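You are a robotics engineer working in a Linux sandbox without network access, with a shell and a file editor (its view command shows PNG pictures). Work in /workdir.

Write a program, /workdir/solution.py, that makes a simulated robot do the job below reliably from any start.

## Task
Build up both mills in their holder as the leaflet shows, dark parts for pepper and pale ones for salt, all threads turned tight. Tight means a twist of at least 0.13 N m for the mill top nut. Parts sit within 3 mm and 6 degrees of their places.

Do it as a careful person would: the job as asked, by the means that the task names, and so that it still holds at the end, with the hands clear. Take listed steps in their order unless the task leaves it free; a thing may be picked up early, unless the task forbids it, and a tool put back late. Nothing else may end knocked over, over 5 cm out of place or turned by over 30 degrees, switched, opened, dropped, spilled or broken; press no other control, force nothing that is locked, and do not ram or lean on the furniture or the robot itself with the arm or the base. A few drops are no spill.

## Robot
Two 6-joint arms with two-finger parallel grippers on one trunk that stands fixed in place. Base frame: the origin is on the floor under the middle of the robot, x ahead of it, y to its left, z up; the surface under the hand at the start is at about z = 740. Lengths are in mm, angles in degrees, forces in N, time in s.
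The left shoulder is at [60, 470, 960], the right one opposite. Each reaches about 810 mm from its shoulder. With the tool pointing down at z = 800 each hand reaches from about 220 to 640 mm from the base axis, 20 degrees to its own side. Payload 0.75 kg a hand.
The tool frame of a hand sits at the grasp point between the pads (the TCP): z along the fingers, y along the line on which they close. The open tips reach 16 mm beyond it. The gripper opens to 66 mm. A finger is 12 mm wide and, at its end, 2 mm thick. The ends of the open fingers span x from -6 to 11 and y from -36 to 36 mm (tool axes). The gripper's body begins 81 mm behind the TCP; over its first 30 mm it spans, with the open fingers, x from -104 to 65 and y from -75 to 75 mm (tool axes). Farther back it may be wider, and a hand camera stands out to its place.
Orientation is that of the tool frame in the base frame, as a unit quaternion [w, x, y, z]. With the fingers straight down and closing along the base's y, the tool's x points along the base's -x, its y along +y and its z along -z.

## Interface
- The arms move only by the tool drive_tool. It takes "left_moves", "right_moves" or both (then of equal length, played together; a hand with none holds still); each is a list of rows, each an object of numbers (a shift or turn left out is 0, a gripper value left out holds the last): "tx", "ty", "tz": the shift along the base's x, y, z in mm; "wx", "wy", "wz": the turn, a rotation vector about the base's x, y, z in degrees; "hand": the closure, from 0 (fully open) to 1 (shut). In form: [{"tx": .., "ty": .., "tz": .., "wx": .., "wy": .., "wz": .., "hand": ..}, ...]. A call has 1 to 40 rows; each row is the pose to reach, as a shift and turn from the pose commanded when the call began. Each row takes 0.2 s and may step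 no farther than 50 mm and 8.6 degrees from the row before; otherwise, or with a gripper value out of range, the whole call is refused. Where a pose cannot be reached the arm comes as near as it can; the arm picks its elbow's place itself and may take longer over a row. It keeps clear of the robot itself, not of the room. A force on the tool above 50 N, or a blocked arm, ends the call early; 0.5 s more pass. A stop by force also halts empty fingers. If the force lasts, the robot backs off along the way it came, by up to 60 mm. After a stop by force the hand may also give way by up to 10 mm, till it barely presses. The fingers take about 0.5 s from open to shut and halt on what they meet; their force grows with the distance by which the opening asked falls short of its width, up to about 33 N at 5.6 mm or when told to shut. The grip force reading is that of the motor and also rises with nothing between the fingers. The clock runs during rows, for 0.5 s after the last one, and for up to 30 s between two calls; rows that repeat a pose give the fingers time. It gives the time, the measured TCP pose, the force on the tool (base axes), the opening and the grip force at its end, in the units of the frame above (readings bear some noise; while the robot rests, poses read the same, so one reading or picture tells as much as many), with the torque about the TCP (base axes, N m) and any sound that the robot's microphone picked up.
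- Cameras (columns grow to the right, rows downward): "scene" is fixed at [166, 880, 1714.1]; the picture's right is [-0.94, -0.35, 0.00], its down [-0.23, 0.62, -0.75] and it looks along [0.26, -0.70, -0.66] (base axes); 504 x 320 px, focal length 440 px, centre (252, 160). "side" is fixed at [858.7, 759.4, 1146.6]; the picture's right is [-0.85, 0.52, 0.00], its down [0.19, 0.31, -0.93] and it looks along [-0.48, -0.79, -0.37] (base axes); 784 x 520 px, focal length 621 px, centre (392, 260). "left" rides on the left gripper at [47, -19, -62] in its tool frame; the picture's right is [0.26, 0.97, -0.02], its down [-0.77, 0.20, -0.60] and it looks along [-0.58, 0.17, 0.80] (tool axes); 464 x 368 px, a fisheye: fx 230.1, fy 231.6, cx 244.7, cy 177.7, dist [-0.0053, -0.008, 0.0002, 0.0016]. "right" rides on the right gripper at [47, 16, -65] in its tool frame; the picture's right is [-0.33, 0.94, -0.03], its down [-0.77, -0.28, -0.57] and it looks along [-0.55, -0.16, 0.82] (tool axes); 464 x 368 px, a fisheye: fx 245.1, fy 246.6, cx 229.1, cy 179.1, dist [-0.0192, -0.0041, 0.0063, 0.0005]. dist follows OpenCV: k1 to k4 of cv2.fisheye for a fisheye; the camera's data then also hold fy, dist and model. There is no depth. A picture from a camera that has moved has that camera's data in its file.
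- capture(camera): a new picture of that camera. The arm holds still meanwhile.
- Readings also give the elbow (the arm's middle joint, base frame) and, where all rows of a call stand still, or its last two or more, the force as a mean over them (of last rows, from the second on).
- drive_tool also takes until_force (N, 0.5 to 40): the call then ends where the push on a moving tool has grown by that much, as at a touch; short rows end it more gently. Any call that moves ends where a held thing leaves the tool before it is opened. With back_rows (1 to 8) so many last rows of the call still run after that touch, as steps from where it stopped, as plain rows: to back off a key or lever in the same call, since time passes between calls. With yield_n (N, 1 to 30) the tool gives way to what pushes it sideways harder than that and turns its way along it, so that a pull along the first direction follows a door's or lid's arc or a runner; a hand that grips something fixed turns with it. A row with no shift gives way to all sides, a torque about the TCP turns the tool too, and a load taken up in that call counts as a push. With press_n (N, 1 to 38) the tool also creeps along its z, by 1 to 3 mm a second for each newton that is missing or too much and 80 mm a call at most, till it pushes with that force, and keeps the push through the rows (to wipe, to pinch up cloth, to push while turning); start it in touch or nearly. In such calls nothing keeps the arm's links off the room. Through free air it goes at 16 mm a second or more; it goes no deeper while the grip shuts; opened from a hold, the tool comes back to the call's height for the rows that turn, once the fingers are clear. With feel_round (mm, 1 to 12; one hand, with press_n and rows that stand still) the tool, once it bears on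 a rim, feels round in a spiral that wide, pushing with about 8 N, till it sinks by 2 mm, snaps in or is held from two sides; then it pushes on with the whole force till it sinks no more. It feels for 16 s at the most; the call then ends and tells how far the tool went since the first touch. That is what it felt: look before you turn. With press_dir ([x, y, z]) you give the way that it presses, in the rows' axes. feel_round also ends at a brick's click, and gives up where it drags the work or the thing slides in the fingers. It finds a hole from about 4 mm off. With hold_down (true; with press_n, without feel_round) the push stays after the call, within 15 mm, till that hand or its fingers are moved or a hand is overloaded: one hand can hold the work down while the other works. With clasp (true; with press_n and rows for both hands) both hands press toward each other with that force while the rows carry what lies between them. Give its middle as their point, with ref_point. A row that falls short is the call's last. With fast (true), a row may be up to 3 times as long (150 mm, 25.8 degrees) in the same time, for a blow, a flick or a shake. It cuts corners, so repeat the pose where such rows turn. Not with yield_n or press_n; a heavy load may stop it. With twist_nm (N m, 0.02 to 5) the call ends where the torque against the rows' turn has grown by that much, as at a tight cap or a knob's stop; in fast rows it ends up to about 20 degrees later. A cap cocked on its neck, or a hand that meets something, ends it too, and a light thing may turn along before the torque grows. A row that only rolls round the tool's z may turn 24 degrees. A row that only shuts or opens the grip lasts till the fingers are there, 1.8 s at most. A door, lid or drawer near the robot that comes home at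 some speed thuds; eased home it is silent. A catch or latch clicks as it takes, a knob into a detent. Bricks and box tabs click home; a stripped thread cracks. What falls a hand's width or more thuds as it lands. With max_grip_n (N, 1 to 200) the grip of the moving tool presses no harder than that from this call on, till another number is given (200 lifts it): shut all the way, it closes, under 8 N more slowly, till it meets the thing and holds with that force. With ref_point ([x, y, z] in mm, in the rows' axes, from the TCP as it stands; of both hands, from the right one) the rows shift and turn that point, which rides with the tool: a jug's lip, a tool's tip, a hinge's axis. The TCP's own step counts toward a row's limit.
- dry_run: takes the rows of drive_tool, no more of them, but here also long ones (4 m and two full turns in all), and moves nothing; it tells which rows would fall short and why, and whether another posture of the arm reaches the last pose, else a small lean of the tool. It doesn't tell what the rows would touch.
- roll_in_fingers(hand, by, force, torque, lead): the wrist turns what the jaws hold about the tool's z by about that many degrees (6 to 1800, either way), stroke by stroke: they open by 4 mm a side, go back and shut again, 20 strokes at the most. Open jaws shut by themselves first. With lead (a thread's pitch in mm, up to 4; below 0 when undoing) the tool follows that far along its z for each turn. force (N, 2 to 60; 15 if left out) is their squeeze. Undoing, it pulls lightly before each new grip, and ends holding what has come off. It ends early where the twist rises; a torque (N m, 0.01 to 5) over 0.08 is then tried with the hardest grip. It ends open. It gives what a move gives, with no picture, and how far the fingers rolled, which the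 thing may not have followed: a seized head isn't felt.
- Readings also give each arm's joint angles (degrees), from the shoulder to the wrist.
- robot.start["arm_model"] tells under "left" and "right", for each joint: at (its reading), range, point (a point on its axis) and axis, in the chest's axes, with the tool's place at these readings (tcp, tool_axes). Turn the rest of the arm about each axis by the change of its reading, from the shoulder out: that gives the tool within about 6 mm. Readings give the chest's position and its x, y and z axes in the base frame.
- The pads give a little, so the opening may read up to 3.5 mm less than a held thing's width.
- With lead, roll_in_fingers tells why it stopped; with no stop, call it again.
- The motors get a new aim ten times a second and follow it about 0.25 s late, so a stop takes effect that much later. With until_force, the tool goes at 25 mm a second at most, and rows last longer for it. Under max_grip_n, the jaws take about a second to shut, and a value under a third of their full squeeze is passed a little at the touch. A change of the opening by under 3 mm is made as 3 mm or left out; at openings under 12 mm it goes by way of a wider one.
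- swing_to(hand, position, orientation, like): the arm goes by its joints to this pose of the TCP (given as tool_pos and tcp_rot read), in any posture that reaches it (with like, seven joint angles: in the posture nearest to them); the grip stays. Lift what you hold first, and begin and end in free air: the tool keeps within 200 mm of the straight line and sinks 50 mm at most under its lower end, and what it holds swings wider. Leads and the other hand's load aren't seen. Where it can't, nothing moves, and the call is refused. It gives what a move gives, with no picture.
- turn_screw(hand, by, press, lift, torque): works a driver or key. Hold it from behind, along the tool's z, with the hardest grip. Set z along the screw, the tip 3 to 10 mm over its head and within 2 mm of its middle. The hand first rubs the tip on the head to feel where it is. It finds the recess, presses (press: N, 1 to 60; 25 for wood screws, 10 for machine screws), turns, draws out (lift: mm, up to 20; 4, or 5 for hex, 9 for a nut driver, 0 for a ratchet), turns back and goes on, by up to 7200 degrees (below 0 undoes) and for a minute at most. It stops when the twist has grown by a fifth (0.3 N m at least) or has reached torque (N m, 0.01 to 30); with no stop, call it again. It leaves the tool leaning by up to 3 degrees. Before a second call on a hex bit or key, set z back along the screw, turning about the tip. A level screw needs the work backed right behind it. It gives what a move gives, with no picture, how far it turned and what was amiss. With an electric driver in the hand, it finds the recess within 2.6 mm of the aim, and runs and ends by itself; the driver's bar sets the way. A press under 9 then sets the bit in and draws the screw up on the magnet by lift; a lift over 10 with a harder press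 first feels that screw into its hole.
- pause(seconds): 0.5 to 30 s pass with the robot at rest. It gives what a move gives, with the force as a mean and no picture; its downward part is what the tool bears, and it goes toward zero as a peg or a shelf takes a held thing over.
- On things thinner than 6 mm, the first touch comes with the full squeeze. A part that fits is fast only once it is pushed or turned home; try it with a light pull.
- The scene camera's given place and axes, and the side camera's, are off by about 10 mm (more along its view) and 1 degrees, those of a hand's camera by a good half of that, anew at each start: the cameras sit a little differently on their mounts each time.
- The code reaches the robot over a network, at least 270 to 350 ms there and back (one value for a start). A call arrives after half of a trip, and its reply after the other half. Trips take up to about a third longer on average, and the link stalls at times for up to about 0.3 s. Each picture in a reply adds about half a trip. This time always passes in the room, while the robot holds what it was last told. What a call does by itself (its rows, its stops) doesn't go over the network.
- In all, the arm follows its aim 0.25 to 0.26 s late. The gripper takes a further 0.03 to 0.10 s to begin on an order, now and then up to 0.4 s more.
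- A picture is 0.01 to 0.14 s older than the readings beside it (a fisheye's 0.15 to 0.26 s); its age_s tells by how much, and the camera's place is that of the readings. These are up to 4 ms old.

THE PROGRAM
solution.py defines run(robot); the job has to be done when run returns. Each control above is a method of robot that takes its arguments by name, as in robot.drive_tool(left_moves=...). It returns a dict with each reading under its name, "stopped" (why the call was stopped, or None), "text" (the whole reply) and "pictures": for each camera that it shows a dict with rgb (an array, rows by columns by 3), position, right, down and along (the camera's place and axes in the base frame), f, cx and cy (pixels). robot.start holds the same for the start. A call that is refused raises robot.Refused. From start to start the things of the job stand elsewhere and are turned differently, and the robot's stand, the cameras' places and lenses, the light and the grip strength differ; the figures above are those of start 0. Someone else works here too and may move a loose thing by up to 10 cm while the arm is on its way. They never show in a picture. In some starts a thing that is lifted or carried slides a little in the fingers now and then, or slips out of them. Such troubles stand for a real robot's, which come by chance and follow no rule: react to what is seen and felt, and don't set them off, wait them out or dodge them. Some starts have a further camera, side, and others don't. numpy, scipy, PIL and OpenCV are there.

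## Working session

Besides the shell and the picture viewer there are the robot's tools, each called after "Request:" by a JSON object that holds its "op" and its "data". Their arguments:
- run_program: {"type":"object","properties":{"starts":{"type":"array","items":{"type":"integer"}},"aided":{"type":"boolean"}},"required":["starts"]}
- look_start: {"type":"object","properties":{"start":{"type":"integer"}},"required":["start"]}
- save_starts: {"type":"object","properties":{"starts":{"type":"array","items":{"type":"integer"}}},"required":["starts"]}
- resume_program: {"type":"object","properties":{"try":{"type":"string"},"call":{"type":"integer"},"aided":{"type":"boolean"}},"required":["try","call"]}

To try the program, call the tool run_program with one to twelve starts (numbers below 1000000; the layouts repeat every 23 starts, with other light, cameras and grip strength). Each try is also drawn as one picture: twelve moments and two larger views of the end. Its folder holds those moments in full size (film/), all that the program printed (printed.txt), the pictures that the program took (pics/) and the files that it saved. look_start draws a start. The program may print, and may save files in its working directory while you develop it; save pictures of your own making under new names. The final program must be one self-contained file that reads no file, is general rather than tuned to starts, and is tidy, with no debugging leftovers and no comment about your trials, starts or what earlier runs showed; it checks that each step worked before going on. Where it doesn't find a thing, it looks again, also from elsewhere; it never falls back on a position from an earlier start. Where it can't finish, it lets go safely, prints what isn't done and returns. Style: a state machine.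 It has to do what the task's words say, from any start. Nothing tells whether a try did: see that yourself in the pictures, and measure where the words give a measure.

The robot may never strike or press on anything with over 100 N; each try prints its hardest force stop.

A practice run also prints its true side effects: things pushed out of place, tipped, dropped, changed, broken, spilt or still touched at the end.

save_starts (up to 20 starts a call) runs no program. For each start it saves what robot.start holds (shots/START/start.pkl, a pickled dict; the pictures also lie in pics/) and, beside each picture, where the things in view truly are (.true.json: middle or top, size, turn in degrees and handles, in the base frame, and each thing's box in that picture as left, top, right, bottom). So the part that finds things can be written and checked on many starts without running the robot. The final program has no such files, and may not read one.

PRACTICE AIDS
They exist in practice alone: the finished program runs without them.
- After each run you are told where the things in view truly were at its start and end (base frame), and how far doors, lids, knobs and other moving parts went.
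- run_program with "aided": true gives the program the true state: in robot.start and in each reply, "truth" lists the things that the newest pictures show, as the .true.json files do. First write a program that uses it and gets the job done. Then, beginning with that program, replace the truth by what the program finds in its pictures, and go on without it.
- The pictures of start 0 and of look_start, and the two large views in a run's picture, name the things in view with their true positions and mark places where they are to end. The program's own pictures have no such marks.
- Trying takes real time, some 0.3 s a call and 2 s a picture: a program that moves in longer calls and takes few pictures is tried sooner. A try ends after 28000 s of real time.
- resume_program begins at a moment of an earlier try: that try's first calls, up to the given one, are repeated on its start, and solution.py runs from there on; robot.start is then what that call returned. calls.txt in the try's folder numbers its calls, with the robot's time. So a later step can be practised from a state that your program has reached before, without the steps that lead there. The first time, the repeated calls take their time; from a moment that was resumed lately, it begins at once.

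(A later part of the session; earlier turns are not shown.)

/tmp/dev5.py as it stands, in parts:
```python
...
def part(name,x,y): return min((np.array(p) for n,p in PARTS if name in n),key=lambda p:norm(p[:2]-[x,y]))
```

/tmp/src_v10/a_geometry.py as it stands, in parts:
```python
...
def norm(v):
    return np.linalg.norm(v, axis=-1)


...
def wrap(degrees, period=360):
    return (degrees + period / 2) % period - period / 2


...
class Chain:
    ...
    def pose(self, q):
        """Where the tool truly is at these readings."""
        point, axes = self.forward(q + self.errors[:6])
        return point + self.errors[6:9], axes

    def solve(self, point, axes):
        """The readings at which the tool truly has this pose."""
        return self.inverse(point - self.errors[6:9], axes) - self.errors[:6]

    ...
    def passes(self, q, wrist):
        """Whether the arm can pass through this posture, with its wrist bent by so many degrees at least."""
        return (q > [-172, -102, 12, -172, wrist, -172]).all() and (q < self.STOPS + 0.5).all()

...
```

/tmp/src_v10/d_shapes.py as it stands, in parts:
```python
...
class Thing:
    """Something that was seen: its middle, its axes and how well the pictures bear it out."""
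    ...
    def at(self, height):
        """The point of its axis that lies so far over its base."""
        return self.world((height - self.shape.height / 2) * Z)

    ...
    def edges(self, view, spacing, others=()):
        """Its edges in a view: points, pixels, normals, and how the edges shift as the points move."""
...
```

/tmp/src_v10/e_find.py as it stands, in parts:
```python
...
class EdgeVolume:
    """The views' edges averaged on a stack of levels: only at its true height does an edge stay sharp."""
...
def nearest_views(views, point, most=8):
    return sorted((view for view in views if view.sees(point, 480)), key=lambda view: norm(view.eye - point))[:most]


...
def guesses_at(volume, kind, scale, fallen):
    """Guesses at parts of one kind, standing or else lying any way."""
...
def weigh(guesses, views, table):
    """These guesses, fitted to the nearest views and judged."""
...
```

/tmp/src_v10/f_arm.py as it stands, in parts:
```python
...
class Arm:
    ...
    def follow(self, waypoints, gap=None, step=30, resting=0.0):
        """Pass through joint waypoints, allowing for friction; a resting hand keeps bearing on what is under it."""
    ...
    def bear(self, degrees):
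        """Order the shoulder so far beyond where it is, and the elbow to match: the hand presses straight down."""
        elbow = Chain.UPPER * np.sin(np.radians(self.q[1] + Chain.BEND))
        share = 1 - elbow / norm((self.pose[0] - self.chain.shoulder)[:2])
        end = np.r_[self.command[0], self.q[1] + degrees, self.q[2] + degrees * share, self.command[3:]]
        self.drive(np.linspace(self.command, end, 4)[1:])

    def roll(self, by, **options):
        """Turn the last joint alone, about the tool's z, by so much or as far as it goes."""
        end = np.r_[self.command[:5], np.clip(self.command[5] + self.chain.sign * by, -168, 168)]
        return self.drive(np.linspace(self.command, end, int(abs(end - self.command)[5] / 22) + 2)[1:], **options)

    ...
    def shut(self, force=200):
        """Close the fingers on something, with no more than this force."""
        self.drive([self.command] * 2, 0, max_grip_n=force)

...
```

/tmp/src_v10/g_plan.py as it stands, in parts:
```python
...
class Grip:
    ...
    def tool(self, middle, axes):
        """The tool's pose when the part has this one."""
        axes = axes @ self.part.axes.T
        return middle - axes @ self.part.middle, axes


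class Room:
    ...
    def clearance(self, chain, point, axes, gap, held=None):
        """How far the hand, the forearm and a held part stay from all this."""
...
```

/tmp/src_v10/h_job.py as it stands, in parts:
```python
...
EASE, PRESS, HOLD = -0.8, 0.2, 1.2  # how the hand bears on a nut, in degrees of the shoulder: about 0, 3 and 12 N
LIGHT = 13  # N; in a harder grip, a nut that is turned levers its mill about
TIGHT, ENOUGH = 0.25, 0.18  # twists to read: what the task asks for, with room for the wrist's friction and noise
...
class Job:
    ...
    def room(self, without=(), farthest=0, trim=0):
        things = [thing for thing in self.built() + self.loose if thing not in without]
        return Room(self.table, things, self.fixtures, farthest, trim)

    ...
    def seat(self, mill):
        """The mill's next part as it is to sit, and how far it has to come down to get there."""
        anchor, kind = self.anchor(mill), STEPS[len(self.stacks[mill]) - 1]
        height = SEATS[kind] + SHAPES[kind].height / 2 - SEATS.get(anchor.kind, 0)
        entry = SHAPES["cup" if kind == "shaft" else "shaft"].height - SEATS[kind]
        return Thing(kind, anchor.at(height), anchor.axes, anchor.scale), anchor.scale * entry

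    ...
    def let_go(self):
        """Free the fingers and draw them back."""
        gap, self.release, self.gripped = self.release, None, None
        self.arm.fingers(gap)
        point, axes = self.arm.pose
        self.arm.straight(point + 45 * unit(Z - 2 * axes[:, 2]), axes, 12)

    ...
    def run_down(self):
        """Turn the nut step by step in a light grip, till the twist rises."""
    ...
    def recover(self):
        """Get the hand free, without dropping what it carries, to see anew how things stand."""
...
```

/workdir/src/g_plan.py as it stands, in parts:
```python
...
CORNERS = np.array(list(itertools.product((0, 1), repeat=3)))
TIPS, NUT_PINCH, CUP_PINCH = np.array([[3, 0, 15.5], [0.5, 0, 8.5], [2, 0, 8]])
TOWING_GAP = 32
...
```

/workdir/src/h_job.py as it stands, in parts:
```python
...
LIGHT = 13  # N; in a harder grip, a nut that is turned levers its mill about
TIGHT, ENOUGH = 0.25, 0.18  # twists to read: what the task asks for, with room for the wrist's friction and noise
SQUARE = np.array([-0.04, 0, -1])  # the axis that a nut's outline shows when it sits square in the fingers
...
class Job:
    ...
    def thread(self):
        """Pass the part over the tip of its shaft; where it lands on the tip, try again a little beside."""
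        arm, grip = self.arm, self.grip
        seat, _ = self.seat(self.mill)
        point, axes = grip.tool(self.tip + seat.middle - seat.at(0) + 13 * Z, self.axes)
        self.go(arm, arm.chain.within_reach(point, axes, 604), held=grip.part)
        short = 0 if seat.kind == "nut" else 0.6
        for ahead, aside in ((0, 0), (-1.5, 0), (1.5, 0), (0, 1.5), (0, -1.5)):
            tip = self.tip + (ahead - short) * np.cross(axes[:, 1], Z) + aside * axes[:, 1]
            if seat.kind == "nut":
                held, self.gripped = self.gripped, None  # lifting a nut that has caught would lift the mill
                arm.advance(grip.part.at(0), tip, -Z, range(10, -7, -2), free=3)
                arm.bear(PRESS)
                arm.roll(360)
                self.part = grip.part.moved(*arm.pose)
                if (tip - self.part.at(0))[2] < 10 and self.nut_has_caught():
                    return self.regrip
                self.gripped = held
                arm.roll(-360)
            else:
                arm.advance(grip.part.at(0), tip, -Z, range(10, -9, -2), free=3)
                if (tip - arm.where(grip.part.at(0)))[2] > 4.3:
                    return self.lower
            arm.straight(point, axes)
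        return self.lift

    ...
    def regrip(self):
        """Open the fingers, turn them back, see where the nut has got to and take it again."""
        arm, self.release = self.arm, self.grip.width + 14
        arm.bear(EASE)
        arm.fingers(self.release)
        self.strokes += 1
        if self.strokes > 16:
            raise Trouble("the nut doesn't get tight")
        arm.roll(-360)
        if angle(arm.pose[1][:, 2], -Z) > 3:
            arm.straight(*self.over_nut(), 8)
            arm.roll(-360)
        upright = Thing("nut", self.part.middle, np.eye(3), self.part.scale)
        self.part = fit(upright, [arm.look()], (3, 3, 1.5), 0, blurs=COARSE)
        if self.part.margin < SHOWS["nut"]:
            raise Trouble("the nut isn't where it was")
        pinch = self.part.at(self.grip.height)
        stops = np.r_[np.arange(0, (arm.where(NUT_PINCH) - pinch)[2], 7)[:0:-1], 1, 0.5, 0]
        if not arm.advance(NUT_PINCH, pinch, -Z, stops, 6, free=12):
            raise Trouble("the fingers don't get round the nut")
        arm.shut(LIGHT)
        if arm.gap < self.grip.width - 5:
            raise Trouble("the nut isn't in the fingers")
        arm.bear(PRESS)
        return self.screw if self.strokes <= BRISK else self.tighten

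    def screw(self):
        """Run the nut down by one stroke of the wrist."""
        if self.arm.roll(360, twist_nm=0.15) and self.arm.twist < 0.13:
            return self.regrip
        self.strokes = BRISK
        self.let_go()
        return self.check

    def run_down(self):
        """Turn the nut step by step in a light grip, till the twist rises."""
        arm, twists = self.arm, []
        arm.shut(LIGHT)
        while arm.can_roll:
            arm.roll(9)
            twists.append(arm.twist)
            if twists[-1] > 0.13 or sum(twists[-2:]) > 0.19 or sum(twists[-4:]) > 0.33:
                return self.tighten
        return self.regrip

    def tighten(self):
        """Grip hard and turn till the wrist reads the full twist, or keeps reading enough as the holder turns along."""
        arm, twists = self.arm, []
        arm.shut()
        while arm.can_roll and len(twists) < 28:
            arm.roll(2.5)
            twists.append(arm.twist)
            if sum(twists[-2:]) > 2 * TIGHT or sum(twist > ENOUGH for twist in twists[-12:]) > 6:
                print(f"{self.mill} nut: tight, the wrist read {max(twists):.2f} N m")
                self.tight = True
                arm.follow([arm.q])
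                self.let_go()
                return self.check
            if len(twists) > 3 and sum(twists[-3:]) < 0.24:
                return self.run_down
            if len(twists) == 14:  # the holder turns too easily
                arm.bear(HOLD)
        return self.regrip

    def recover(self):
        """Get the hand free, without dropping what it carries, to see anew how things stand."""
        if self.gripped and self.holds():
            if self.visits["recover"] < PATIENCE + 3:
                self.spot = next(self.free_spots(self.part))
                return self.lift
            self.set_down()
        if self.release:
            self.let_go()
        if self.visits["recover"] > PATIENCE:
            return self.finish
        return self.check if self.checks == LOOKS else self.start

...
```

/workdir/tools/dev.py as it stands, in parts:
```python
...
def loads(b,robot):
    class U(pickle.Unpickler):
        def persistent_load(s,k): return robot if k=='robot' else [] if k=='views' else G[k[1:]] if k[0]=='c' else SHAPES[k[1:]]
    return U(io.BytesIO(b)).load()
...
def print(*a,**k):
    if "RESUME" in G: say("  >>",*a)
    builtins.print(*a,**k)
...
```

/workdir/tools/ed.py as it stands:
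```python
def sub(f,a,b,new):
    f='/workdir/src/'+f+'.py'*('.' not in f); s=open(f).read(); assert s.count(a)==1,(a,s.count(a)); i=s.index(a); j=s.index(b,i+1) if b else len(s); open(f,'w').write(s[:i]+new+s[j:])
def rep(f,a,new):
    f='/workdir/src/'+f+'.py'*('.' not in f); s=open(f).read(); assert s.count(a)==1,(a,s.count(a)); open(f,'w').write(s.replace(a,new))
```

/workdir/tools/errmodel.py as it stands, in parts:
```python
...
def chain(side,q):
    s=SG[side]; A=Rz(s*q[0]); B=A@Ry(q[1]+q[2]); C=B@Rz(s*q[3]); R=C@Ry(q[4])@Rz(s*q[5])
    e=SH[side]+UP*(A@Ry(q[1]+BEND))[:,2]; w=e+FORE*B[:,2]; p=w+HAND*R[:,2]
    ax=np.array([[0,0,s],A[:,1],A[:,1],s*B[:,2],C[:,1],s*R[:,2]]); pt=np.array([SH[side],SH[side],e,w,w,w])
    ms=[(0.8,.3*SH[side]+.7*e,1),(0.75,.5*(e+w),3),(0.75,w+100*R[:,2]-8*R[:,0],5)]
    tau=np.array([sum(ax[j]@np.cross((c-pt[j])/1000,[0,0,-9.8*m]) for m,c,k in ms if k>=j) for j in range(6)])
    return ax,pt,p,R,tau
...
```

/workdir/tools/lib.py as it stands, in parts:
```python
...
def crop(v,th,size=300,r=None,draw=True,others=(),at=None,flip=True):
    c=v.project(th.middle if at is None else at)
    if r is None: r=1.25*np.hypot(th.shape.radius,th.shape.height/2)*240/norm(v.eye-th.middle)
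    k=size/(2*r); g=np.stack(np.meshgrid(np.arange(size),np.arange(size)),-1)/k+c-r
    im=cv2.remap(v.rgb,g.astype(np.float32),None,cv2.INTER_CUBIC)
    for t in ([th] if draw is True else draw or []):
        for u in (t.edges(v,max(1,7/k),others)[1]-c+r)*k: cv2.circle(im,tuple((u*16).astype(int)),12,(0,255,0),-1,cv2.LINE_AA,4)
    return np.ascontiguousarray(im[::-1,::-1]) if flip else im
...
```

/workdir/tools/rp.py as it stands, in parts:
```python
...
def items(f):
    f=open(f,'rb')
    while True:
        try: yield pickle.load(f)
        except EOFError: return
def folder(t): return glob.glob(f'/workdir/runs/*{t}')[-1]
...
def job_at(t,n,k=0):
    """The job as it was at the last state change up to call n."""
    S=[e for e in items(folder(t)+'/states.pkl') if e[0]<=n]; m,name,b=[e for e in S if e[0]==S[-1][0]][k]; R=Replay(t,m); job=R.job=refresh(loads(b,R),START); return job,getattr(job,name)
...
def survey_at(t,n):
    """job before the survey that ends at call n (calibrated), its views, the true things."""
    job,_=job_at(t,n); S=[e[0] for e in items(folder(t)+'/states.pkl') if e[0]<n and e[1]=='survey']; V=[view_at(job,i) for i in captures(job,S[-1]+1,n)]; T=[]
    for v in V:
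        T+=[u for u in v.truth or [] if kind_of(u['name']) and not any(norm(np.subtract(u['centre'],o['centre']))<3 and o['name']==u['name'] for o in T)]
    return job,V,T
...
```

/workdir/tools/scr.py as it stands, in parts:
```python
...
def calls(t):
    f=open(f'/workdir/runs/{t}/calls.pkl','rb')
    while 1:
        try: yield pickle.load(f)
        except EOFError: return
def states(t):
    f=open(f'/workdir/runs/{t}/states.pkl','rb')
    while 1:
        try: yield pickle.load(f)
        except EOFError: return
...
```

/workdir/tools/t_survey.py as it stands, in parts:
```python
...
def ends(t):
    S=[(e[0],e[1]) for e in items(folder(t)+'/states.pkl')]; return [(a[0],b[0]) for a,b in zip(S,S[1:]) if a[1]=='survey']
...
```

```bash
cd /workdir; f=runs/052_start19/dev.txt; n=$(grep -n "lower: no clear" $f | cut -d: -f1); sed -n "$((n-12)),$((n+22))p" $f | cut -c1-170; n=$(grep -n "guide isn't where" $f | cut -d: -f1); sed -n "$((n-22)),$((n+42))p" $f | grep -v "recover\|start\|choose\|survey" | cut -c1-190
```

```text
93 330s pick 0 right pepper shaft pepper [ 641.6 -217.7  816.1] pitch 42 h 42 
   fit 98 pick shaft [ 642.3 -217.3  817.3] moved [0.7 0.4 1.3] tilt 0.5 m 0.29 true-fit [-2.3  1.3 -0.3] tilt 0 dyaw 25
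   likeness 1.02 tilt 0
   adv 103 True (-16.9 5.7 20.5) (-9.4 2.9 9.5) (-3.9 1.1 5.6) (-2.1 0.7 0.3) (0.0 0.3 0.1)
104 342s lift 0
   fit 106 measure_held shaft [ 2.9  0.4 10.7] moved [-0.7  0.4 -0.4] tilt 0.9 m 0.36 true-fit [-1.4  1.6 -0.8] tilt 1 dyaw -2
   fit 106 measure_held shaft [ 3.1  0.5 10.4] moved [-0.6  0.5 -0.8] tilt 1.0 m 0.36 true-fit [-0.9  1.2 -0.9] tilt 1 dyaw 0
106 346s aim 0 gap 4.1
   fit 111 measure_held shaft [ 2.8  0.4 10.8] moved [-0.8  0.4 -0.3] tilt 0.1 m 0.38 true-fit [-1.8  1.6 -0.6] tilt 1 dyaw 1
   fit 111 measure_held shaft [ 3.   0.6 10.5] moved [-0.6  0.6 -0.6] tilt 0.5 m 0.38 true-fit [-1.3  1.3 -0.7] tilt 1 dyaw 1
   fit 111 measure_mill cup [371.7  35.9 756.2] moved [-0.4  1.   1.1] tilt 0.0 m 0.39 
111 355s lower 0
  >> lower: no clear way for the hand
111 356s recover 0
111 356s lift 0
   fit 113 measure_held shaft [ 2.8  0.4 10.8] moved [-0.8  0.4 -0.4] tilt 0.6 m 0.38 true-fit [-1.1  1.3 -0.8] tilt 1 dyaw -1
   fit 113 measure_held shaft [ 2.8  0.5 10.8] moved [-0.8  0.5 -0.4] tilt 0.3 m 0.39 true-fit [-1.1  1.1 -0.7] tilt 1 dyaw 1
113 359s put_aside 0 gap 4.1
   fit 116 measure_held shaft [ 2.9  0.4 10.8] moved [-0.7  0.4 -0.4] tilt 0.3 m 0.33 true-fit [-1.5  1.7 -0.7] tilt 1 dyaw -3
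   fit 116 measure_held shaft [ 3.   0.5 10.5] moved [-0.7  0.5 -0.6] tilt 0.1 m 0.32 true-fit [-1.3  1.3 -0.8] tilt 1 dyaw -0
   adv 121 False (0.0 0.7 6.0) (0.2 0.7 1.4) (0.6 1.2 1.1) (0.8 1.2 1.1)
123 372s start 0
127 375s survey 0
189 462s choose 0
   loose shaftp(384,-220):1.35 bodyp(651,314):1.31 guide(472,-237):1.19 headp(542,-390):1.18 bodys(617,-328):1.18 ringp(467,166):1.16 shafts(636,173):1.12 rings(703,-252)
189 462s pick 0 left salt shaft salt [636.  172.5 817.1] pitch 42 h 42 
   fit 194 pick shaft [637.  173.1 817.3] moved [1.  0.5 0.2] tilt 0.6 m 0.40 true-fit [-3.   1.9 -0.3] tilt 0 dyaw 10
   likeness 1.43 tilt 1
   adv 199 True (-16.7 -3.2 18.5) (-10.0 1.2 10.1) (-4.9 -1.2 5.5) (-2.2 0.7 1.3) (0.0 -0.2 0.7)
200 481s lift 0
   fit 202 measure_held shaft [ 3.3  0.1 12.2] moved [-0.1  0.1 -0.3] tilt 0.9 m 0.33 true-fit [-3.2  1.8 -0.3] tilt 1 dyaw 1
   fit 202 measure_held shaft [ 3.5  0.  11.6] moved [ 0.2  0.  -0.9] tilt 0.6 m 0.34 true-fit [-2.4  1.8 -0.6] tilt 1 dyaw 1
202 485s aim 0 gap 4.1
   fit 207 measure_held shaft [ 3.1 -0.  11.7] moved [-0.3 -0.  -0.8] tilt 1.2 m 0.32 true-fit [-2.4  4.3 -0.6] tilt 1 dyaw -1
   fit 207 measure_held shaft [ 3.  -0.  11.5] moved [-0.4 -0.  -1. ] tilt 1.8 m 0.32 true-fit [-2.3  4.7 -0.8] tilt 1 dyaw -1
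   likeness -0.41 tilt 18
   likeness -0.42 tilt 17
   likeness -0.28 tilt 16
   likeness -0.23 tilt 19
   likeness -0.22 tilt 15
   likeness -0.32 tilt 14
   likeness -0.18 tilt 134
   likeness -0.17 tilt 131
   likeness -0.17 tilt 129
   likeness -0.14 tilt 113
   likeness -0.16 tilt 125
   likeness -0.17 tilt 128
   likeness -0.17 tilt 130
   likeness -0.17 tilt 128
   likeness -0.17 tilt 128
   likeness -0.17 tilt 131
   likeness -0.17 tilt 130
   likeness -0.17 tilt 131
   likeness -0.24 tilt 178
701 1214s pick 8 left salt guide None [662.5 400.7 742.1] pitch 20 h 11 
   fit 707 pick guide [664.1 401.  742.2] moved [1.6 0.2 0.1] tilt 1.9 m 0.00 true-fit [83.9 27.   0.8] tilt 0
   likeness -0.00 tilt 2
  >> pick: the guide isn't where it was
   loose headp(543,-390):1.16 guide(473,-237):1.13 heads(493,247):0.90 nut(588,-221):1.22 nut(585,398):1.15 holder 0.31
773 1314s pick 8 right salt guide None [ 472.7 -237.3  749.9] pitch 30 h 11 
   fit 778 pick guide [ 472.9 -236.4  750.8] moved [0.2 0.9 0.9] tilt 0.7 m 0.36 true-fit [-1.9  1.4 -0.8] tilt 0
   likeness 1.20 tilt 1
   adv 783 True (-6.7 11.9 22.6) (-3.7 5.1 12.1) (-1.8 3.2 6.3) (-1.1 1.7 1.5) (0.4 0.9 1.1)
784 1332s lift 8
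   fit 786 measure_held guide [ 3.2  0.6 12.5] moved [-0.2  0.6 -0.1] tilt 0.8 m 0.44 true-fit [-2.   1.1 -0.4] tilt 1
   fit 786 measure_held guide [ 3.3  0.6 12.4] moved [-0.1  0.6 -0.2] tilt 1.4 m 0.44 true-fit [-2.   0.9 -0.4] tilt 1
786 1335s aim 8 gap 15.0
   fit 790 measure_held guide [ 3.5  0.7 12.1] moved [ 0.   0.7 -0.6] tilt 0.8 m 0.35 true-fit [-1.   1.4 -0.4] tilt 1
   fit 790 measure_held guide [ 3.6  0.8 11.7] moved [ 0.2  0.8 -0.9] tilt 1.2 m 0.36 true-fit [-0.8  1.5 -0.6] tilt 1
   fit 790 measure_mill body [281.3 -16.1 804.8] moved [-1.2  1.1 -0.3] tilt 0.3 m 0.25 true-fit [-1.3  1.1  0.2] tilt 0
   fit 790 measure_rod shaft [280.7 -17.1 823.8] moved [-0.8  0.4  0.3] tilt 0.5 m 0.34 true-fit [-1.7  2.1  0.2] tilt 0 dyaw 0
790 1351s thread 8
   adv 801 True (1.6 0.2 11.3) (-0.4 0.1 8.4) (-0.7 -0.7 6.6) (-0.9 0.9 4.1) (-1.5 0.5 2.3) (-1.4 1.1 -0.4) (-0.7 0.6 -2.5) (-0.6 -0.1 -3.9) (0.1 -0.4 -6.3) (0.4 -0.4 -7.8)
801 1365s lower 8
   adv 803 True (-0.8 -0.4 26.8) (-0.6 -0.7 11.9)
   feel 808 (-0.8 -1.0 9.6) (-1.2 0.1 6.2) (0.4 0.2 3.2) (0.6 0.1 1.1) (0.9 0.7 1.4)
810 1392s check 8
   fit 814 measure_mill body [280.2 -17.7 805.2] moved [-1.1 -1.6  0.4] tilt 0.3 m 0.26 true-fit [-1.2  2.7 -0.2] tilt 0
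   fit 814 check guide [279.9 -17.5 857.1] moved [-0.2 -0.   0.3] tilt 0.8 m 0.36 true-fit [-0.9  2.5 -0.1] tilt 0
   fit 814 check guide [279.5 -18.  857.9] moved [-0.7 -0.6 -3. ] tilt 1.4 m 0.36 true-fit [-0.5  3.  -0.9] tilt 0
   loose headp(542,-390):1.16 heads(493,247):0.79 nut(585,397):1.19 nut(588,-220):1.14 holder 0.30
   loose headp(543,-390):1.18 heads(493,247):0.83 nut(588,-220):1.14 nut(585,397):1.12 holder 0.31
```

```bash
cd /workdir; cat > tools/tw.py <<'E'
import sys,glob
for d in sorted(glob.glob('/workdir/runs/'+sys.argv[1])):
    o=[]
    for l in open(d+'/dev.txt'):
        w=l.split()
        if not w: continue
        if w[0]=='twists': t=w[1:-2]; o.append((f'[{len(t)}]..' if len(t)>28 else '')+' '.join(t[-8:] if len(t)>28 else t))
        if w[:2]==['bear','1.2']: o.append('HOLD')
        if len(w)>2 and w[2]=='regrip': o.append('R')
        if 'nut: tight' in l: print(d[-9:],sum(x=='R' for x in o),' | '.join(o)[-230:]); o=[]
E
python3 tools/tw.py '052*'; grep -n "choose 9\|pick 9" runs/052_start19/dev.txt | cut -c1-120; tools/py <<'E'
job,st=job_at('052_start19',111); print(st.__name__)
arm,grip=job.arm,job.grip; seat,entry=job.seat(job.mill); q=arm.chain.solve(*grip.tool(seat.middle + (entry + 10) * Z, job.axes)); print(arm.q,q,arm.chain.passes(q,6),job.room().clearance(arm.chain,*arm.chain.pose(q),arm.gap,grip.part),arm.chain.STOPS,arm.chain.LOW,arm.chain.HIGH)
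for t in('052_start19','052_start31','052_start100'):
    S=list(items(folder(t)+'/states.pkl'))
    for a,b in zip(S,S[1:]):
        if b[1]=='recover' and a[1] in('aim','put_aside','start','lower'):
            j=loads(b[2],None); print(t,a[:2],b[0],j.part.kind,j.arm.side,[x.q for x in j.arms])
E
```

```text
_start100 14 R | R | R | R | R | R | R | R | R | R | 5 3 5 2 | [37]..3 -3 0 -1 2 -2 4 7 | R | R | 0 5 6 0 | [37]..2 2 2 2 2 -1 2 -4 | R | R | 3 4 2 -2 | [31]..0 -1 -3 5 4 6 12 30
_start100 16 49 67 | R | R | R | R | R | R | R | R | R | R | 2 1 5 7 | [37]..4 3 9 7 1 3 2 5 | R | R | 6 6 3 3 | [37]..3 8 10 6 -5 6 9 1 | R | R | 4 3 2 5 | [37]..10 2 6 11 4 0 8 5 | R | R | 5 2 6 7 | [32]..5 6 2 6 8 7 11 28
_start105 12 R | R | R | R | R | R | R | R | R | R | 6 9 3 2 | [37]..3 6 6 3 2 4 6 6 | R | R | 2 4 5 8 | 6 0 5 -3 3 3 9 14
_start105 12 15 16 18 23 15 21 24 22 21 23 20 | R | R | R | R | R | R | R | R | R | R | 8 7 6 8 | [37]..4 5 5 2 6 5 2 6 | R | R | 10 4 5 7 | 1 3 6 3 3 -5 3 12 16
2_start19 10 R | R | R | R | R | R | R | R | R | R | 4 6 8 6 | 7 3 5 1 4 6 2 2 4 3 2 5 9 4 7 2 0 8 8 8 14 | HOLD
2_start19 12  0 4 2 5 -2 4 5 2 6 3 7 1 6 5 3 7 10 9 12 | HOLD | 15 9 10 9 7 9 8 11 7 9 9 10 17 4 20 12 17 19 16 15 17 12 20 15 16 16 11 14 | R | R | 2 11 3 8 | 8 5 4 7 4 11 10 | 6 8 3 5 | -1 2 7 5 2 4 9 8 13 | 15 3 12 5 | 3 3 9 7 5 9 11 | HOLD
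2_start23 16 | 18 11 8 7 9 5 | 7 6 7 7 7 9 7 7 6 11 4 9 13 | 12 6 7 10 | 6 4 9 8 7 | R | R | 2 3 3 1 | 3 2 5 4 6 6 5 3 3 4 8 6 3 2 3 5 7 6 8 11 10 | HOLD | 9 10 8 14 8 12 15 10 9 11 10 13 13 13 22 19 16 19 19 23 12 11 18 14 14 20 19 22 | R | R
2_start23 14 7 8 8 4 9 6 5 8 7 | R | R | 8 2 3 6 | -2 6 3 0 7 6 7 7 7 7 9 5 11 8 9 9 | 3 6 11 8 7 4 | 6 5 3 5 4 9 5 7 7 7 12 11 | HOLD | 11 14 11 9 12 14 14 14 10 7 8 10 13 10 6 9 11 11 6 8 10 13 12 4 | R | R | 4 3 8 3 | [30]..5 7 5 9 7 5 8 13
2_start27 12  10 0 7 10 4 5 6 1 4 6 10 6 7 2 7 13 | 8 11 9 11 10 12 11 12 4 8 10 | 8 9 4 9 4 7 4 12 4 5 2 3 | R | R | 6 5 2 6 | 7 1 7 7 8 8 12 | 10 5 8 6 | 2 5 7 9 7 7 15 | 10 7 7 10 7 6 | 4 7 7 8 11 8 | 5 9 10 12 7 8 11 14 8 7 8 | 9 15 | HOLD
2_start27 12 10 10 11 14 20 16 20 23 24 21 18 15 13 23 25 | R | R | R | R | R | R | R | R | R | R | 1 4 5 5 | [37]..5 4 7 9 5 2 3 2 | R | R | 5 4 2 3 | 5 4 5 5 4 7 0 6 6 3 5 3 6 9 5 5 4 0 8 5 3 7 11 10 | HOLD
2_start31 14 R | R | R | R | R | R | R | R | R | R | 3 0 -3 2 | [37]..3 1 1 3 3 0 -3 3 | R | R | -4 -2 -2 2 | [37]..7 5 3 8 2 5 7 5 | R | R | 5 6 0 -2 | [29]..6 4 6 3 6 11 8 10
2_start31 14 20 18 22 23 20 21 18 28 34 | R | R | R | R | R | R | R | R | R | R | 3 -1 4 7 | [37]..1 7 3 3 2 7 4 5 | R | R | 11 5 1 3 | [37]..-2 -1 -1 -3 6 2 3 6 | R | R | 6 0 6 0 | [31]..3 6 5 1 8 9 7 13
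52_start6 12 R | R | R | R | R | R | R | R | R | R | 2 3 1 -1 | [37]..4 0 1 -2 1 4 5 4 | R | R | 5 3 5 6 | 0 1 4 6 2 3 2 1 3 2 6 5 3 5 1 -1 7 5 -1 5 4 2 2 5 10 11
52_start6 12 11 12 10 11 19 29 38 | R | R | R | R | R | R | R | R | R | R | 2 3 7 4 | [37]..3 -1 1 -4 5 4 2 7 | R | R | 3 4 5 8 | [29]..2 5 7 7 9 6 7 15
52_start8 14 R | R | R | R | R | R | R | R | R | R | -3 2 2 2 | [37]..1 -1 -3 2 -1 -2 -6 1 | R | R | 1 -3 0 0 | [37]..3 0 1 1 2 3 2 2 | R | R | 0 1 2 2 | [30]..3 5 8 2 4 6 13 9
52_start8 14 14 14 22 20 28 17 19 24 25 20 | R | R | R | R | R | R | R | R | R | R | 3 8 -1 -1 | [37]..2 5 5 1 9 -5 7 6 | R | R | 8 2 4 1 | [37]..2 1 -1 7 4 -1 2 3 | R | R | 7 3 8 3 | 3 -2 6 7 2 3 1 0 -1 0 7 3 5 4 5 5 5 7 2 1 2 0 8 6 7 11 12
352:814 1397s choose 9
357:880 1491s choose 9
363:946 1582s choose 9
369:1012 1675s choose 9
375:1078 1771s choose 9
381:1144 1868s choose 9
383:1144 1868s pick 9 left pepper guide None [750.3 426.1 743. ] pitch 36 h 11 
lower
[ 71.7  64.4  36.9 -42.2  78.7  97.4] [ 67.4  77.7  11.  -31.8 121.2 131.8] False 17.11374451738368 [173.   69.5 175.  171.  123.  171. ] [-170 -100   20 -168   14 -168] [170.   68.5 172.  168.  120.  168. ]
052_start19 (111, 'lower') 111 shaft right [array([ 24.5, -21.1, 123.1,  -0.4,  77.8,  -0.3]), array([ 71.7,  64.4,  36.9, -42.2,  78.7,  97.4])]
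052_start19 (345, 'aim') 345 ring right [array([ 24.8, -21. , 122.7,  -0.1,  78.2,  -0.5]), array([ 23.5,  56.6,  59.2, -32.9,  31. ,  53.1])]
052_start31 (679, 'aim') 684 body right [array([ 24.2, -20.8, 122.6,   0.1,  78.4,  -0.9]), array([  70.5,   12.5,   88. ,  -22.8,   50.8, -133.7])]
052_start31 (883, 'aim') 883 guide right [array([ 24.4, -20.7, 122.4,   0.1,  78.1,  -0.7]), array([ 41.5,  14.2, 133.9, -57.7,  31.3, 140. ])]
052_start31 (885, 'put_aside') 885 guide right [array([ 24.4, -20.7, 122.4,   0.1,  78.1,  -0.7]), array([ 41.6,   7.9, 132.6, -48.6,  35.4, 129.4])]
052_start100 (1281, 'start') 1283 nut right [array([ 24.5, -21.1, 122.7,  -0. ,  78.2,  -0.5]), array([  0.8,  58.6,  53.2,   2.3, 108.3,   3.3])]
```

```bash
cd /workdir; cat > tools/tw.py <<'E'
from rp import *
for d in sorted(sum([glob.glob('/workdir/runs/'+g) for g in sys.argv[1:]],[])):
    S=list(items(d+'/states.pkl')); C={c[0]:(c[1],{k:v for k,v in c[3].items() if k!='pictures'},c[2]) for c in items(d+'/calls.pkl')}; o=[]
    def tr(n,name,near): return min([t for t in C[n][1].get('truth') or [] if name in t['name']],key=lambda t:norm(t['centre']-near),default=None)
    for (n,name,b),(m,nx,b2) in zip(S,S[1:]):
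        if name not in('regrip','run_down','tighten','check'): continue
        job=loads(b,None); s=job.arm.side
        if job.part.kind!='nut': continue
        if name in('regrip','check'):
            k=[i for i in range(n+1,m+1) if C[i][0]=='capture']
            if k:
                t,sh,h=[tr(k[0],x,job.part.middle) for x in('nut','grinder shaft','holder')]
                if t and sh: o.append(f"\n  R{job.strokes}(rel {wrap(t['yaw']-sh['yaw'],360):.0f} H{h and int(h['yaw'])})" if job.strokes>4 else f"{wrap(t['yaw']-sh['yaw'],360):.0f}")
            if name=='check' and job.tight and len(o)>1: print(d[-9:],*o); o=[]
        else:
            t=[('H' if name=='tighten' and i==n+16 else '')+str(round(100*C[i][1][s+'_moment'][2])) for i in range(n+2,m+1)]; j2=loads(b2,None)
            dz=j2.arm.pose[0][2]-j2.part.at(10)[2]
            o.append(f'L[{len(t)}]' if name=='run_down' else 'T['+' '.join(t)+f'] g{j2.arm.gap} z{dz:.0f}')
E
cd tools; python3 tw.py 052_start19 052_start23 052_start27 | cut -c1-420
```

```text
2_start19 -91 -49 -22 6 
  R5(rel 33 H-150) T[4 6 8 6] g22.1 z6 L[21] T[11 14 15 15 17 4 14 12 10 11 16 17 12 13 H15 16 20 14 19 21 20 17 18 15 21 17 19 20 5 -2 -3] g37.7 z48 
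  R6(rel 117 H-150)
2_start19 -40 -22 11 25 
  R5(rel 71 H-151) T[0 0 2 0] g22.4 z7 L[26] T[15 9 10 9 7 9 8 11 7 9 9 10 17 4 H4 20 12 17 19 16 15 17 12 20 15 16 16 11 14] g21.1 z5 
  R6(rel 138 H-152) T[2 11 3 8] g21.1 z6 L[7] T[6 8 3 5] g20.7 z6 L[9] T[15 3 12 5] g20.7 z6 L[7] T[13 8 13 15 11 14 12 12 10 6 14 7 9 14 H9 11 9 13 16 11 15 16 23 22 11 23 22 27 28 8 0 2] g37.1 z54 
  R7(rel -165 H-152)
2_start23 89 135 -180 -135 
  R5(rel -90 H155) T[-2 10 2 3] g21.0 z6 L[14] T[8 2 5 8] g20.6 z3 L[2] T[13 11 8 6 10 9 6 7] g20.6 z3 L[7] T[8 6 10 6] g20.6 z3 L[9] 
  R6(rel -41 H155) T[5 2 5 7] g20.9 z7 L[16] T[18 11 8 7 9 5] g20.6 z4 L[13] T[12 6 7 10] g20.6 z4 L[5] 
  R7(rel 2 H155) T[2 3 3 1] g22.3 z9 L[21] T[9 10 8 14 8 12 15 10 9 11 10 13 13 13 H13 22 19 16 19 19 23 12 11 18 14 14 20 19 22] g20.8 z4 
  R8(rel 116 H155) T[20 21 25 30 8 2 -1] g37.0 z53 
  R9(rel 107 H154)
2_start23 17 70 116 161 
  R5(rel -155 H154) T[3 8 8 2] g22.2 z7 L[12] T[11 6 8 10 5] g20.8 z5 L[23] 
  R6(rel -109 H154) T[8 2 3 6] g22.2 z8 L[16] T[3 6 11 8 7 4] g20.8 z5 L[12] T[11 14 11 9 12 14 14 14 10 7 8 10 13 10 H4 6 9 11 11 6 8 10 13 12 4] g20.8 z5 
  R7(rel -64 H154) T[4 3 8 3] g22.2 z7 L[30] T[15 19 24 23 15 26 25 3 8 1] g37.0 z51 
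  R8(rel 24 H154)
2_start27 -4 37 82 126 
  R5(rel 172 H-113) T[0 6 3 4] g22.6 z5 L[22] T[8 11 9 11 10 12 11 12 4 8 10] g21.1 z2 L[12] 
  R6(rel -143 H-114) T[6 5 2 6] g22.6 z3 L[7] T[10 5 8 6] g22.8 z3 L[7] T[10 7 7 10 7 6] g22.6 z3 L[6] T[5 9 10 12 7 8 11 14 8 7 8] g22.6 z3 L[2] T[10 10 11 14 20 16 20 23 24 21 18 15 13 23 H22 25 8 0 -5] g37.2 z45 
  R7(rel -42 H-128)
2_start27 -176 -146 -123 -78 
  R5(rel -32 H-113) T[1 4 5 5] g22.8 z8 L[37] 
  R6(rel 12 H-113) T[5 4 2 3] g22.6 z7 L[24] T[4 16 11 11 11 15 16 19 13 22 22 22 10 21 H12 23 15 24 12 5 -1] g37.2 z51 
  R7(rel 143 H-127)
```

```bash
cd /workdir; ls -d runs/049* runs/050*; cat /tmp/e1.py; cut -c1-260 runs/049*/printed.txt runs/050*/printed.txt; cd tools; python3 tw.py 052_start105 052_start8 052_start6 052_start31 052_start100| cut -c1-200 | grep -v "L\[37\]"
```

```text
runs/049_start23
def run(robot):
    job=make(robot); arm=job.arm=job.arms[SIDE]; sd=arm.side
    nut=Thing('nut',NUT,np.eye(3),SCALE); grip=next(iter(grips(nut)))
    arm.rise(arm.pose[0][2]+25)
    def look():
        r=robot.capture(camera=sd); v=View(r['pictures'][sd],arm.chain,arm.mount,arm.gap); T=r.get('truth') or []
        near=lambda k: min([t for t in T if k in t['name']],key=lambda t:norm((t['centre']-arm.pose[0])[:2]),default={'centre':[0,0,0],'yaw':0})
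        h,n,s=near('holder'),near('nut'),near('grinder shaft')
        return v,"H %d %d y%d N %d %d %d t%d y%d S y%d"%(*h['centre'][:2],h['yaw'],*n['centre'],n.get('tilt',0),n['yaw'],s['yaw'])
    def take(tilt,d,depth,force,press):
        nonlocal nut
        A=arm.pose[1]; A=turn_onto(A[:,2],unit(-Z+np.radians(tilt)*heading(d)))@A; P=np.array([.5,0,depth])
        arm.straight(nut.at(grip.height)+22*Z-A@P,A,8)
        v,s=look(); nut=fit(Thing('nut',nut.middle,np.eye(3),nut.scale),[v],(5,5,1.5),0,blurs=(14,)+COARSE)
        if nut.margin<.15: raise Trouble('lost '+s)
        pinch=nut.at(grip.height)
        arm.advance(P,pinch,-Z,np.r_[np.arange(0,(arm.where(P)-pinch)[2],7)[:0:-1],2,1,.5,0],9)
        arm.shut(force); g=arm.gap; at=arm.where(P)
        if press is not None: arm.bear(press)
        print(f'z{depth} f{force} p{press} tilt',np.degrees(arm.pose[1][:2,2]),'err',at-pinch,'bear',arm.where(P)-at,'gap',g,arm.gap,s)
        return P,at
    def drop(press):
        nonlocal nut
        if press is not None: arm.bear(EASE)
        arm.fingers(grip.width+14); v,s=look(); print('      free',s)
        nut=fit(Thing('nut',nut.middle,np.eye(3),nut.scale),[v],(7,7,1),0,blurs=(30,20,14)+COARSE)
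        p,A=arm.pose; arm.straight(p+22*Z,A,8)
    way=1
    for tilt,d,depth,force,press in TRIALS:
        P,at=take(tilt,d,depth,force,press); arm.roll(360*way); way=-way
        print('      rolled',arm.where(P)-at,'gap',arm.gap,look()[1],end=''); drop(press)
    for depth,force,press in ENDS:
        arm.roll(-360); P,at=take(0,0,depth,force,press); T=[0,0]
        while arm.can_roll and sum(T[-2:])<20: arm.roll(9); T.append(round(100*arm.twist))
        print('     ',*T[-6:],'q %.0f'%arm.q[5],look()[1])
        for k in range(7):
            if not arm.can_roll or sum(T[-2:])>60: break
            for _ in range(3): arm.roll(3); T.append(round(100*arm.twist))
            print('     ',*T[-3:],'q %.0f'%arm.q[5],arm.where(P)-at,arm.gap,look()[1])
        arm.follow([arm.q]); drop(None)
z12.5 f13 pNone tilt [1.3 0.6] err [ 0.7 -0.5 -1.5] bear [0. 0. 0.] gap 22.8 22.8 H 302 -11 y170 N 351 -25 903 t0 y-116 S y105
      rolled [-0.3  0.1 -1.1] gap 22.6 H 302 -11 y170 N 351 -25 902 t0 y-83 S y105      free H 302 -11 y170 N 351 -25 902 t0 y-83 S y105
z12.5 f20 pNone tilt [-1.2 -0.4] err [ 0.9  1.5 -0.4] bear [0. 0. 0.] gap 22.2 22.2 H 302 -11 y170 N 351 -25 902 t0 y-83 S y105
      rolled [ 1.4 -1.5 -0.1] gap 22.2 H 302 -11 y170 N 352 -25 903 t0 y-108 S y116      free H 302 -11 y170 N 352 -25 903 t0 y-109 S y116
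z12.5 f20 p0.2 tilt [1.7 1.1] err [ 0.8  0.4 -0. ] bear [ 0.4  0.5 -0.1] gap 22.3 22.3 H 302 -11 y170 N 352 -25 903 t0 y-109 S y116
      rolled [-0.6 -0.6 -3.1] gap 22.1 H 302 -11 y170 N 351 -25 902 t0 y-79 S y112      free H 302 -11 y170 N 351 -25 902 t0 y-79 S y112
z8 f13 pNone tilt [-1.6 -0.7] err [ 0.1 -1.5 -3.2] bear [0. 0. 0.] gap 21.1 21.1 H 302 -11 y170 N 351 -25 902 t0 y-79 S y112
      rolled [ 1.4 -0.3 -0.1] gap 21.1 H 302 -11 y170 N 352 -26 903 t1 y-98 S y116      free H 302 -11 y170 N 351 -25 903 t0 y-98 S y116
z8 f20 p0.2 tilt [3.6 2.2] err [ 1.3  0.4 -1.8] bear [ 0.4  0.3 -0.2] gap 21.0 21.0 H 302 -11 y170 N 351 -25 903 t0 y-98 S y116
      rolled [-1.1 -1.5 -3.3] gap 21.0 H 302 -11 y170 N 351 -27 903 t1 y-70 S y105      free H 302 -11 y170 N 352 -26 902 t1 y-70 S y105
z8 f200 p0.2 tilt [-3.8 -2.7] err [-0.7 -1.9 -2.6] bear [-0.7 -0.5 -0.1] gap 20.9 20.9 H 302 -11 y170 N 352 -26 902 t1 y-70 S y105
      rolled [-0.3 -2.2 -1.1] gap 20.6 H 302 -11 y170 N 351 -29 903 t2 y-97 S y115      free H 302 -11 y170 N 352 -25 903 t0 y-97 S y115
z5 f20 p0.2 tilt [3.2 1.7] err [-0.8 -1.4 -2.5] bear [ 0.2  0.3 -0.3] gap 20.8 20.8 H 302 -11 y170 N 352 -25 903 t0 y-97 S y115
      rolled [ 0.2 -1.7  0.1] gap 21.0 H 302 -11 y170 N 351 -27 903 t1 y-70 S y105      free H 302 -11 y170 N 352 -26 902 t0 y-70 S y105
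z8 f200 p0.2 tilt [-0.   0.1] err [-1.1 -2.1 -1.4] bear [ 0.   1.  -0.4] gap 22.2 22.2 H 302 -11 y170 N 352 -26 902 t0 y-70 S y105
      4 7 2 10 5 6 q 167 H 302 -11 y170 N 350 -26 902 t1 y-24 S y105
      free H 302 -11 y170 N 351 -26 902 t1 y-23 S y106
z8 f200 p0.2 tilt [ 0.1 -0.1] err [-0.5 -1.1 -0.7] bear [ 0.5  0.8 -0.4] gap 22.3 22.2 H 302 -11 y170 N 351 -26 902 t1 y-23 S y106
      6 1 4 9 6 15 q 110 H 302 -11 y170 N 350 -25 901 t1 y77 S y104
      15 17 22 q 118 [-0.6  0.9 -3.5] 20.6 H 302 -11 y170 N 350 -25 901 t1 y69 S y104
      23 23 25 q 127 [-0.4  0.3 -3.4] 20.6 H 302 -11 y170 N 350 -25 901 t1 y60 S y104
      39 39 42 q 136 [-0.8  0.3 -3.7] 21.2 H 302 -12 y170 N 350 -27 901 t1 y59 S y102
      free H 302 -12 y170 N 350 -26 901 t0 y62 S y105
z12.5 f200 p0.2 tilt [ 0.2 -0. ] err [ 1.  -0.1 -2. ] bear [-0.1 -0.2 -0.1] gap 22.4 22.4 H 302 -12 y170 N 350 -26 901 t0 y62 S y105
      0 0 13 17 q -152 H 302 -12 y170 N 351 -25 901 t0 y61 S y104
      23 16 23 q -143 [-0.8 -0.1 -1.9] 21.7 H 302 -12 y170 N 351 -25 901 t0 y60 S y103
      18 17 24 q -134 [-0.3 -0.3 -2.6] 22.0 H 302 -12 y170 N 351 -25 901 t0 y60 S y103
      33 36 29 q -126 [-0.2 -1.1 -2.8] 22.2 H 302 -12 y170 N 350 -25 901 t1 y60 S y103
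      free H 302 -12 y170 N 351 -25 901 t0 y62 S y105
_start100 -77 -48 -27 3 
  R7(rel 74 H112) T[3 4 2 -2] g22.8 z8 L[31] T[49 67 18 1 -2] g38.2 z51 
  R8(rel 153 H111)
_start100 169 169 169 -167 -142 
  R8(rel -37 H111) T[5 2 6 7] g23.0 z9 L[32] T[45 61 19 3 -6] g38.0 z52 
  R9(rel 33 H111)
_start105 -99 -68 -42 -19 
  R6(rel 28 H-179) T[2 4 5 8] g23.2 z7 L[8] T[15 16 18 23 15 21 24 22 21 23 20 10 0 -2] g38.1 z49 
  R7(rel -61 H168)
_start105 
  R7(rel -61 H168) 106 132 157 -178 
  R6(rel -124 H169) T[10 4 5 7] g23.1 z8 L[9] T[23 22 28 24 11 1 -3] g38.2 z51 
  R7(rel 143 H166)
2_start31 -71 -45 -19 13 
  R7(rel 73 H96) T[5 6 0 -2] g23.1 z8 L[29] T[20 18 22 23 20 21 18 28 34 11 3 -3] g37.6 z49 
  R8(rel 168 H96)
2_start31 -129 -104 -77 -49 
  R7(rel 18 H96) T[6 0 6 0] g23.1 z7 L[31] T[9 8 16 19 37 13 3 1] g37.6 z48 
  R8(rel 97 H96)
52_start6 143 163 -162 -135 
  R6(rel -88 H48) T[5 3 5 6] g22.8 z10 L[26] T[11 12 10 11 19 29 38 20 4 -3] g38.0 z53 
  R7(rel 18 H47)
52_start6 -26 13 39 61 
  R6(rel 107 H47) T[3 4 5 8] g23.0 z6 L[29] T[23 20 26 29 14 4 3] g37.5 z48 
  R7(rel -150 H47)
52_start8 33 57 83 108 
  R7(rel 179 H122) T[0 1 2 2] g23.1 z7 L[30] T[14 14 22 20 28 17 19 24 25 20 9 2 0] g37.4 z50 
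  R8(rel -87 H104)
52_start8 104 119 145 170 
  R7(rel -125 H121) T[7 3 8 3] g22.8 z8 L[27] T[23 15 26 26 7 4 -4] g38.1 z48 
  R8(rel -18 H114)ls: cannot access 'runs/050*': No such file or directory
cut: 'runs/050*/printed.txt': No such file or directory
```

```bash
cd /workdir/tools; python3 - <<'E'
from ed import *
rep('g_plan','[0.5, 0, 8.5]','[0.5, 0, 11.5]')
rep('h_job','''        arm.bear(PRESS)
        return self.screw if''','''        return self.screw if''')
rep('h_job','''        if self.arm.roll(360, twist_nm''','''        self.arm.bear(PRESS)
        if self.arm.roll(360, twist_nm''')
sub('h_job','''    def run_down(self):''','''    def recover(self):''','''    def run_down(self):
        """Turn the nut step by step in a light grip, till the twist rises or the stroke ends."""
        arm, twists = self.arm, [0]
        arm.shut(LIGHT)
        while arm.can_roll and twists[-1] < 0.14 and sum(twists[-2:]) < 0.21 and sum(twists[-4:]) < 0.35:
            arm.roll(9)
            twists.append(arm.twist)
        return self.regrip

    def tighten(self):
        """Turn the nut in a hard grip till the wrist reads the full twist; fresh from a regrip, nothing else rubs.

        The longer the nut resists with less, the harder the hand bears down, to keep the holder from turning along.
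        """
        arm, twists, firm = self.arm, [], 0
        arm.shut()
        while len(twists) < 40 and firm < 24:
            arm.roll(2.5)
            twists.append(arm.twist)
            if max(arm.twist - 0.07, sum(twists[-2:]) / 2) > TIGHT or firm > 13 and np.mean(twists[-6:]) > ENOUGH:
                print(f"{self.mill} nut: tight, the wrist read {max(twists):.2f} N m")
                self.tight = True
                arm.follow([arm.q])
                self.let_go()
                return self.check
            if len(twists) > 3 and sum(twists[-3:]) < 0.24:
                return self.run_down if firm < 3 else self.regrip
            if arm.twist > 0.13:
                firm += 1
                if firm in (3, 9):
                    arm.bear(PRESS if firm == 3 else HOLD)
        return self.regrip

''')
rep('h_job','if self.strokes > 16:','if self.strokes > 20:')
rep('h_job','TIGHT, ENOUGH = 0.25, 0.18','TIGHT, ENOUGH = 0.25, 0.19')
E
./py <<'E'
for n in (880,946,1144):
    job,V,T=survey_at('052_start19',n); t=[t for t in T if 'guide' in t['name'] and t['centre'][0]>700]
    c=np.array([750,426,743.]); near=nearest_views(V,c); th=Thing('guide',c,np.eye(3),job.holder.scale)
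    w=list(weigh([th],V,job.table)); vol=EdgeVolume(V,job.table); G=guesses_at(vol,'guide',th.scale,False)
    print(n,len(near),[round(norm(v.eye-c)) for v in near],[(round(x.margin,2),round(x.sure,2)) for x in w],[i for i,g in enumerate(G) if norm(g.middle-c)<10],len(G))
    if n==880: ims=[crop(v,th,200,r=40) for v in near]; e=np.uint8(np.clip(np.hypot(*vol.edges[1,:2].astype(float))*2.5,0,255)); E=cv2.resize(np.dstack([e]*3),None,fx=1.2,fy=1.2)
cv2.imwrite('/workdir/view/a.png',np.vstack([E[:,:1000],np.pad(np.hstack(ims[:5])[...,::-1],((0,0),(0,1000-200*len(ims[:5])),(0,0)))]))
E
```

```text
880 7 [327, 331, 350, 353, 362, 412, 465] [(np.float64(0.27), np.float64(0.23))] [1] 16
946 7 [329, 338, 349, 362, 377, 416, 442] [(np.float64(0.24), np.float64(0.2))] [2] 16
1144 7 [315, 328, 352, 359, 377, 412, 459] [(np.float64(0.28), np.float64(0.25))] [2] 16
```

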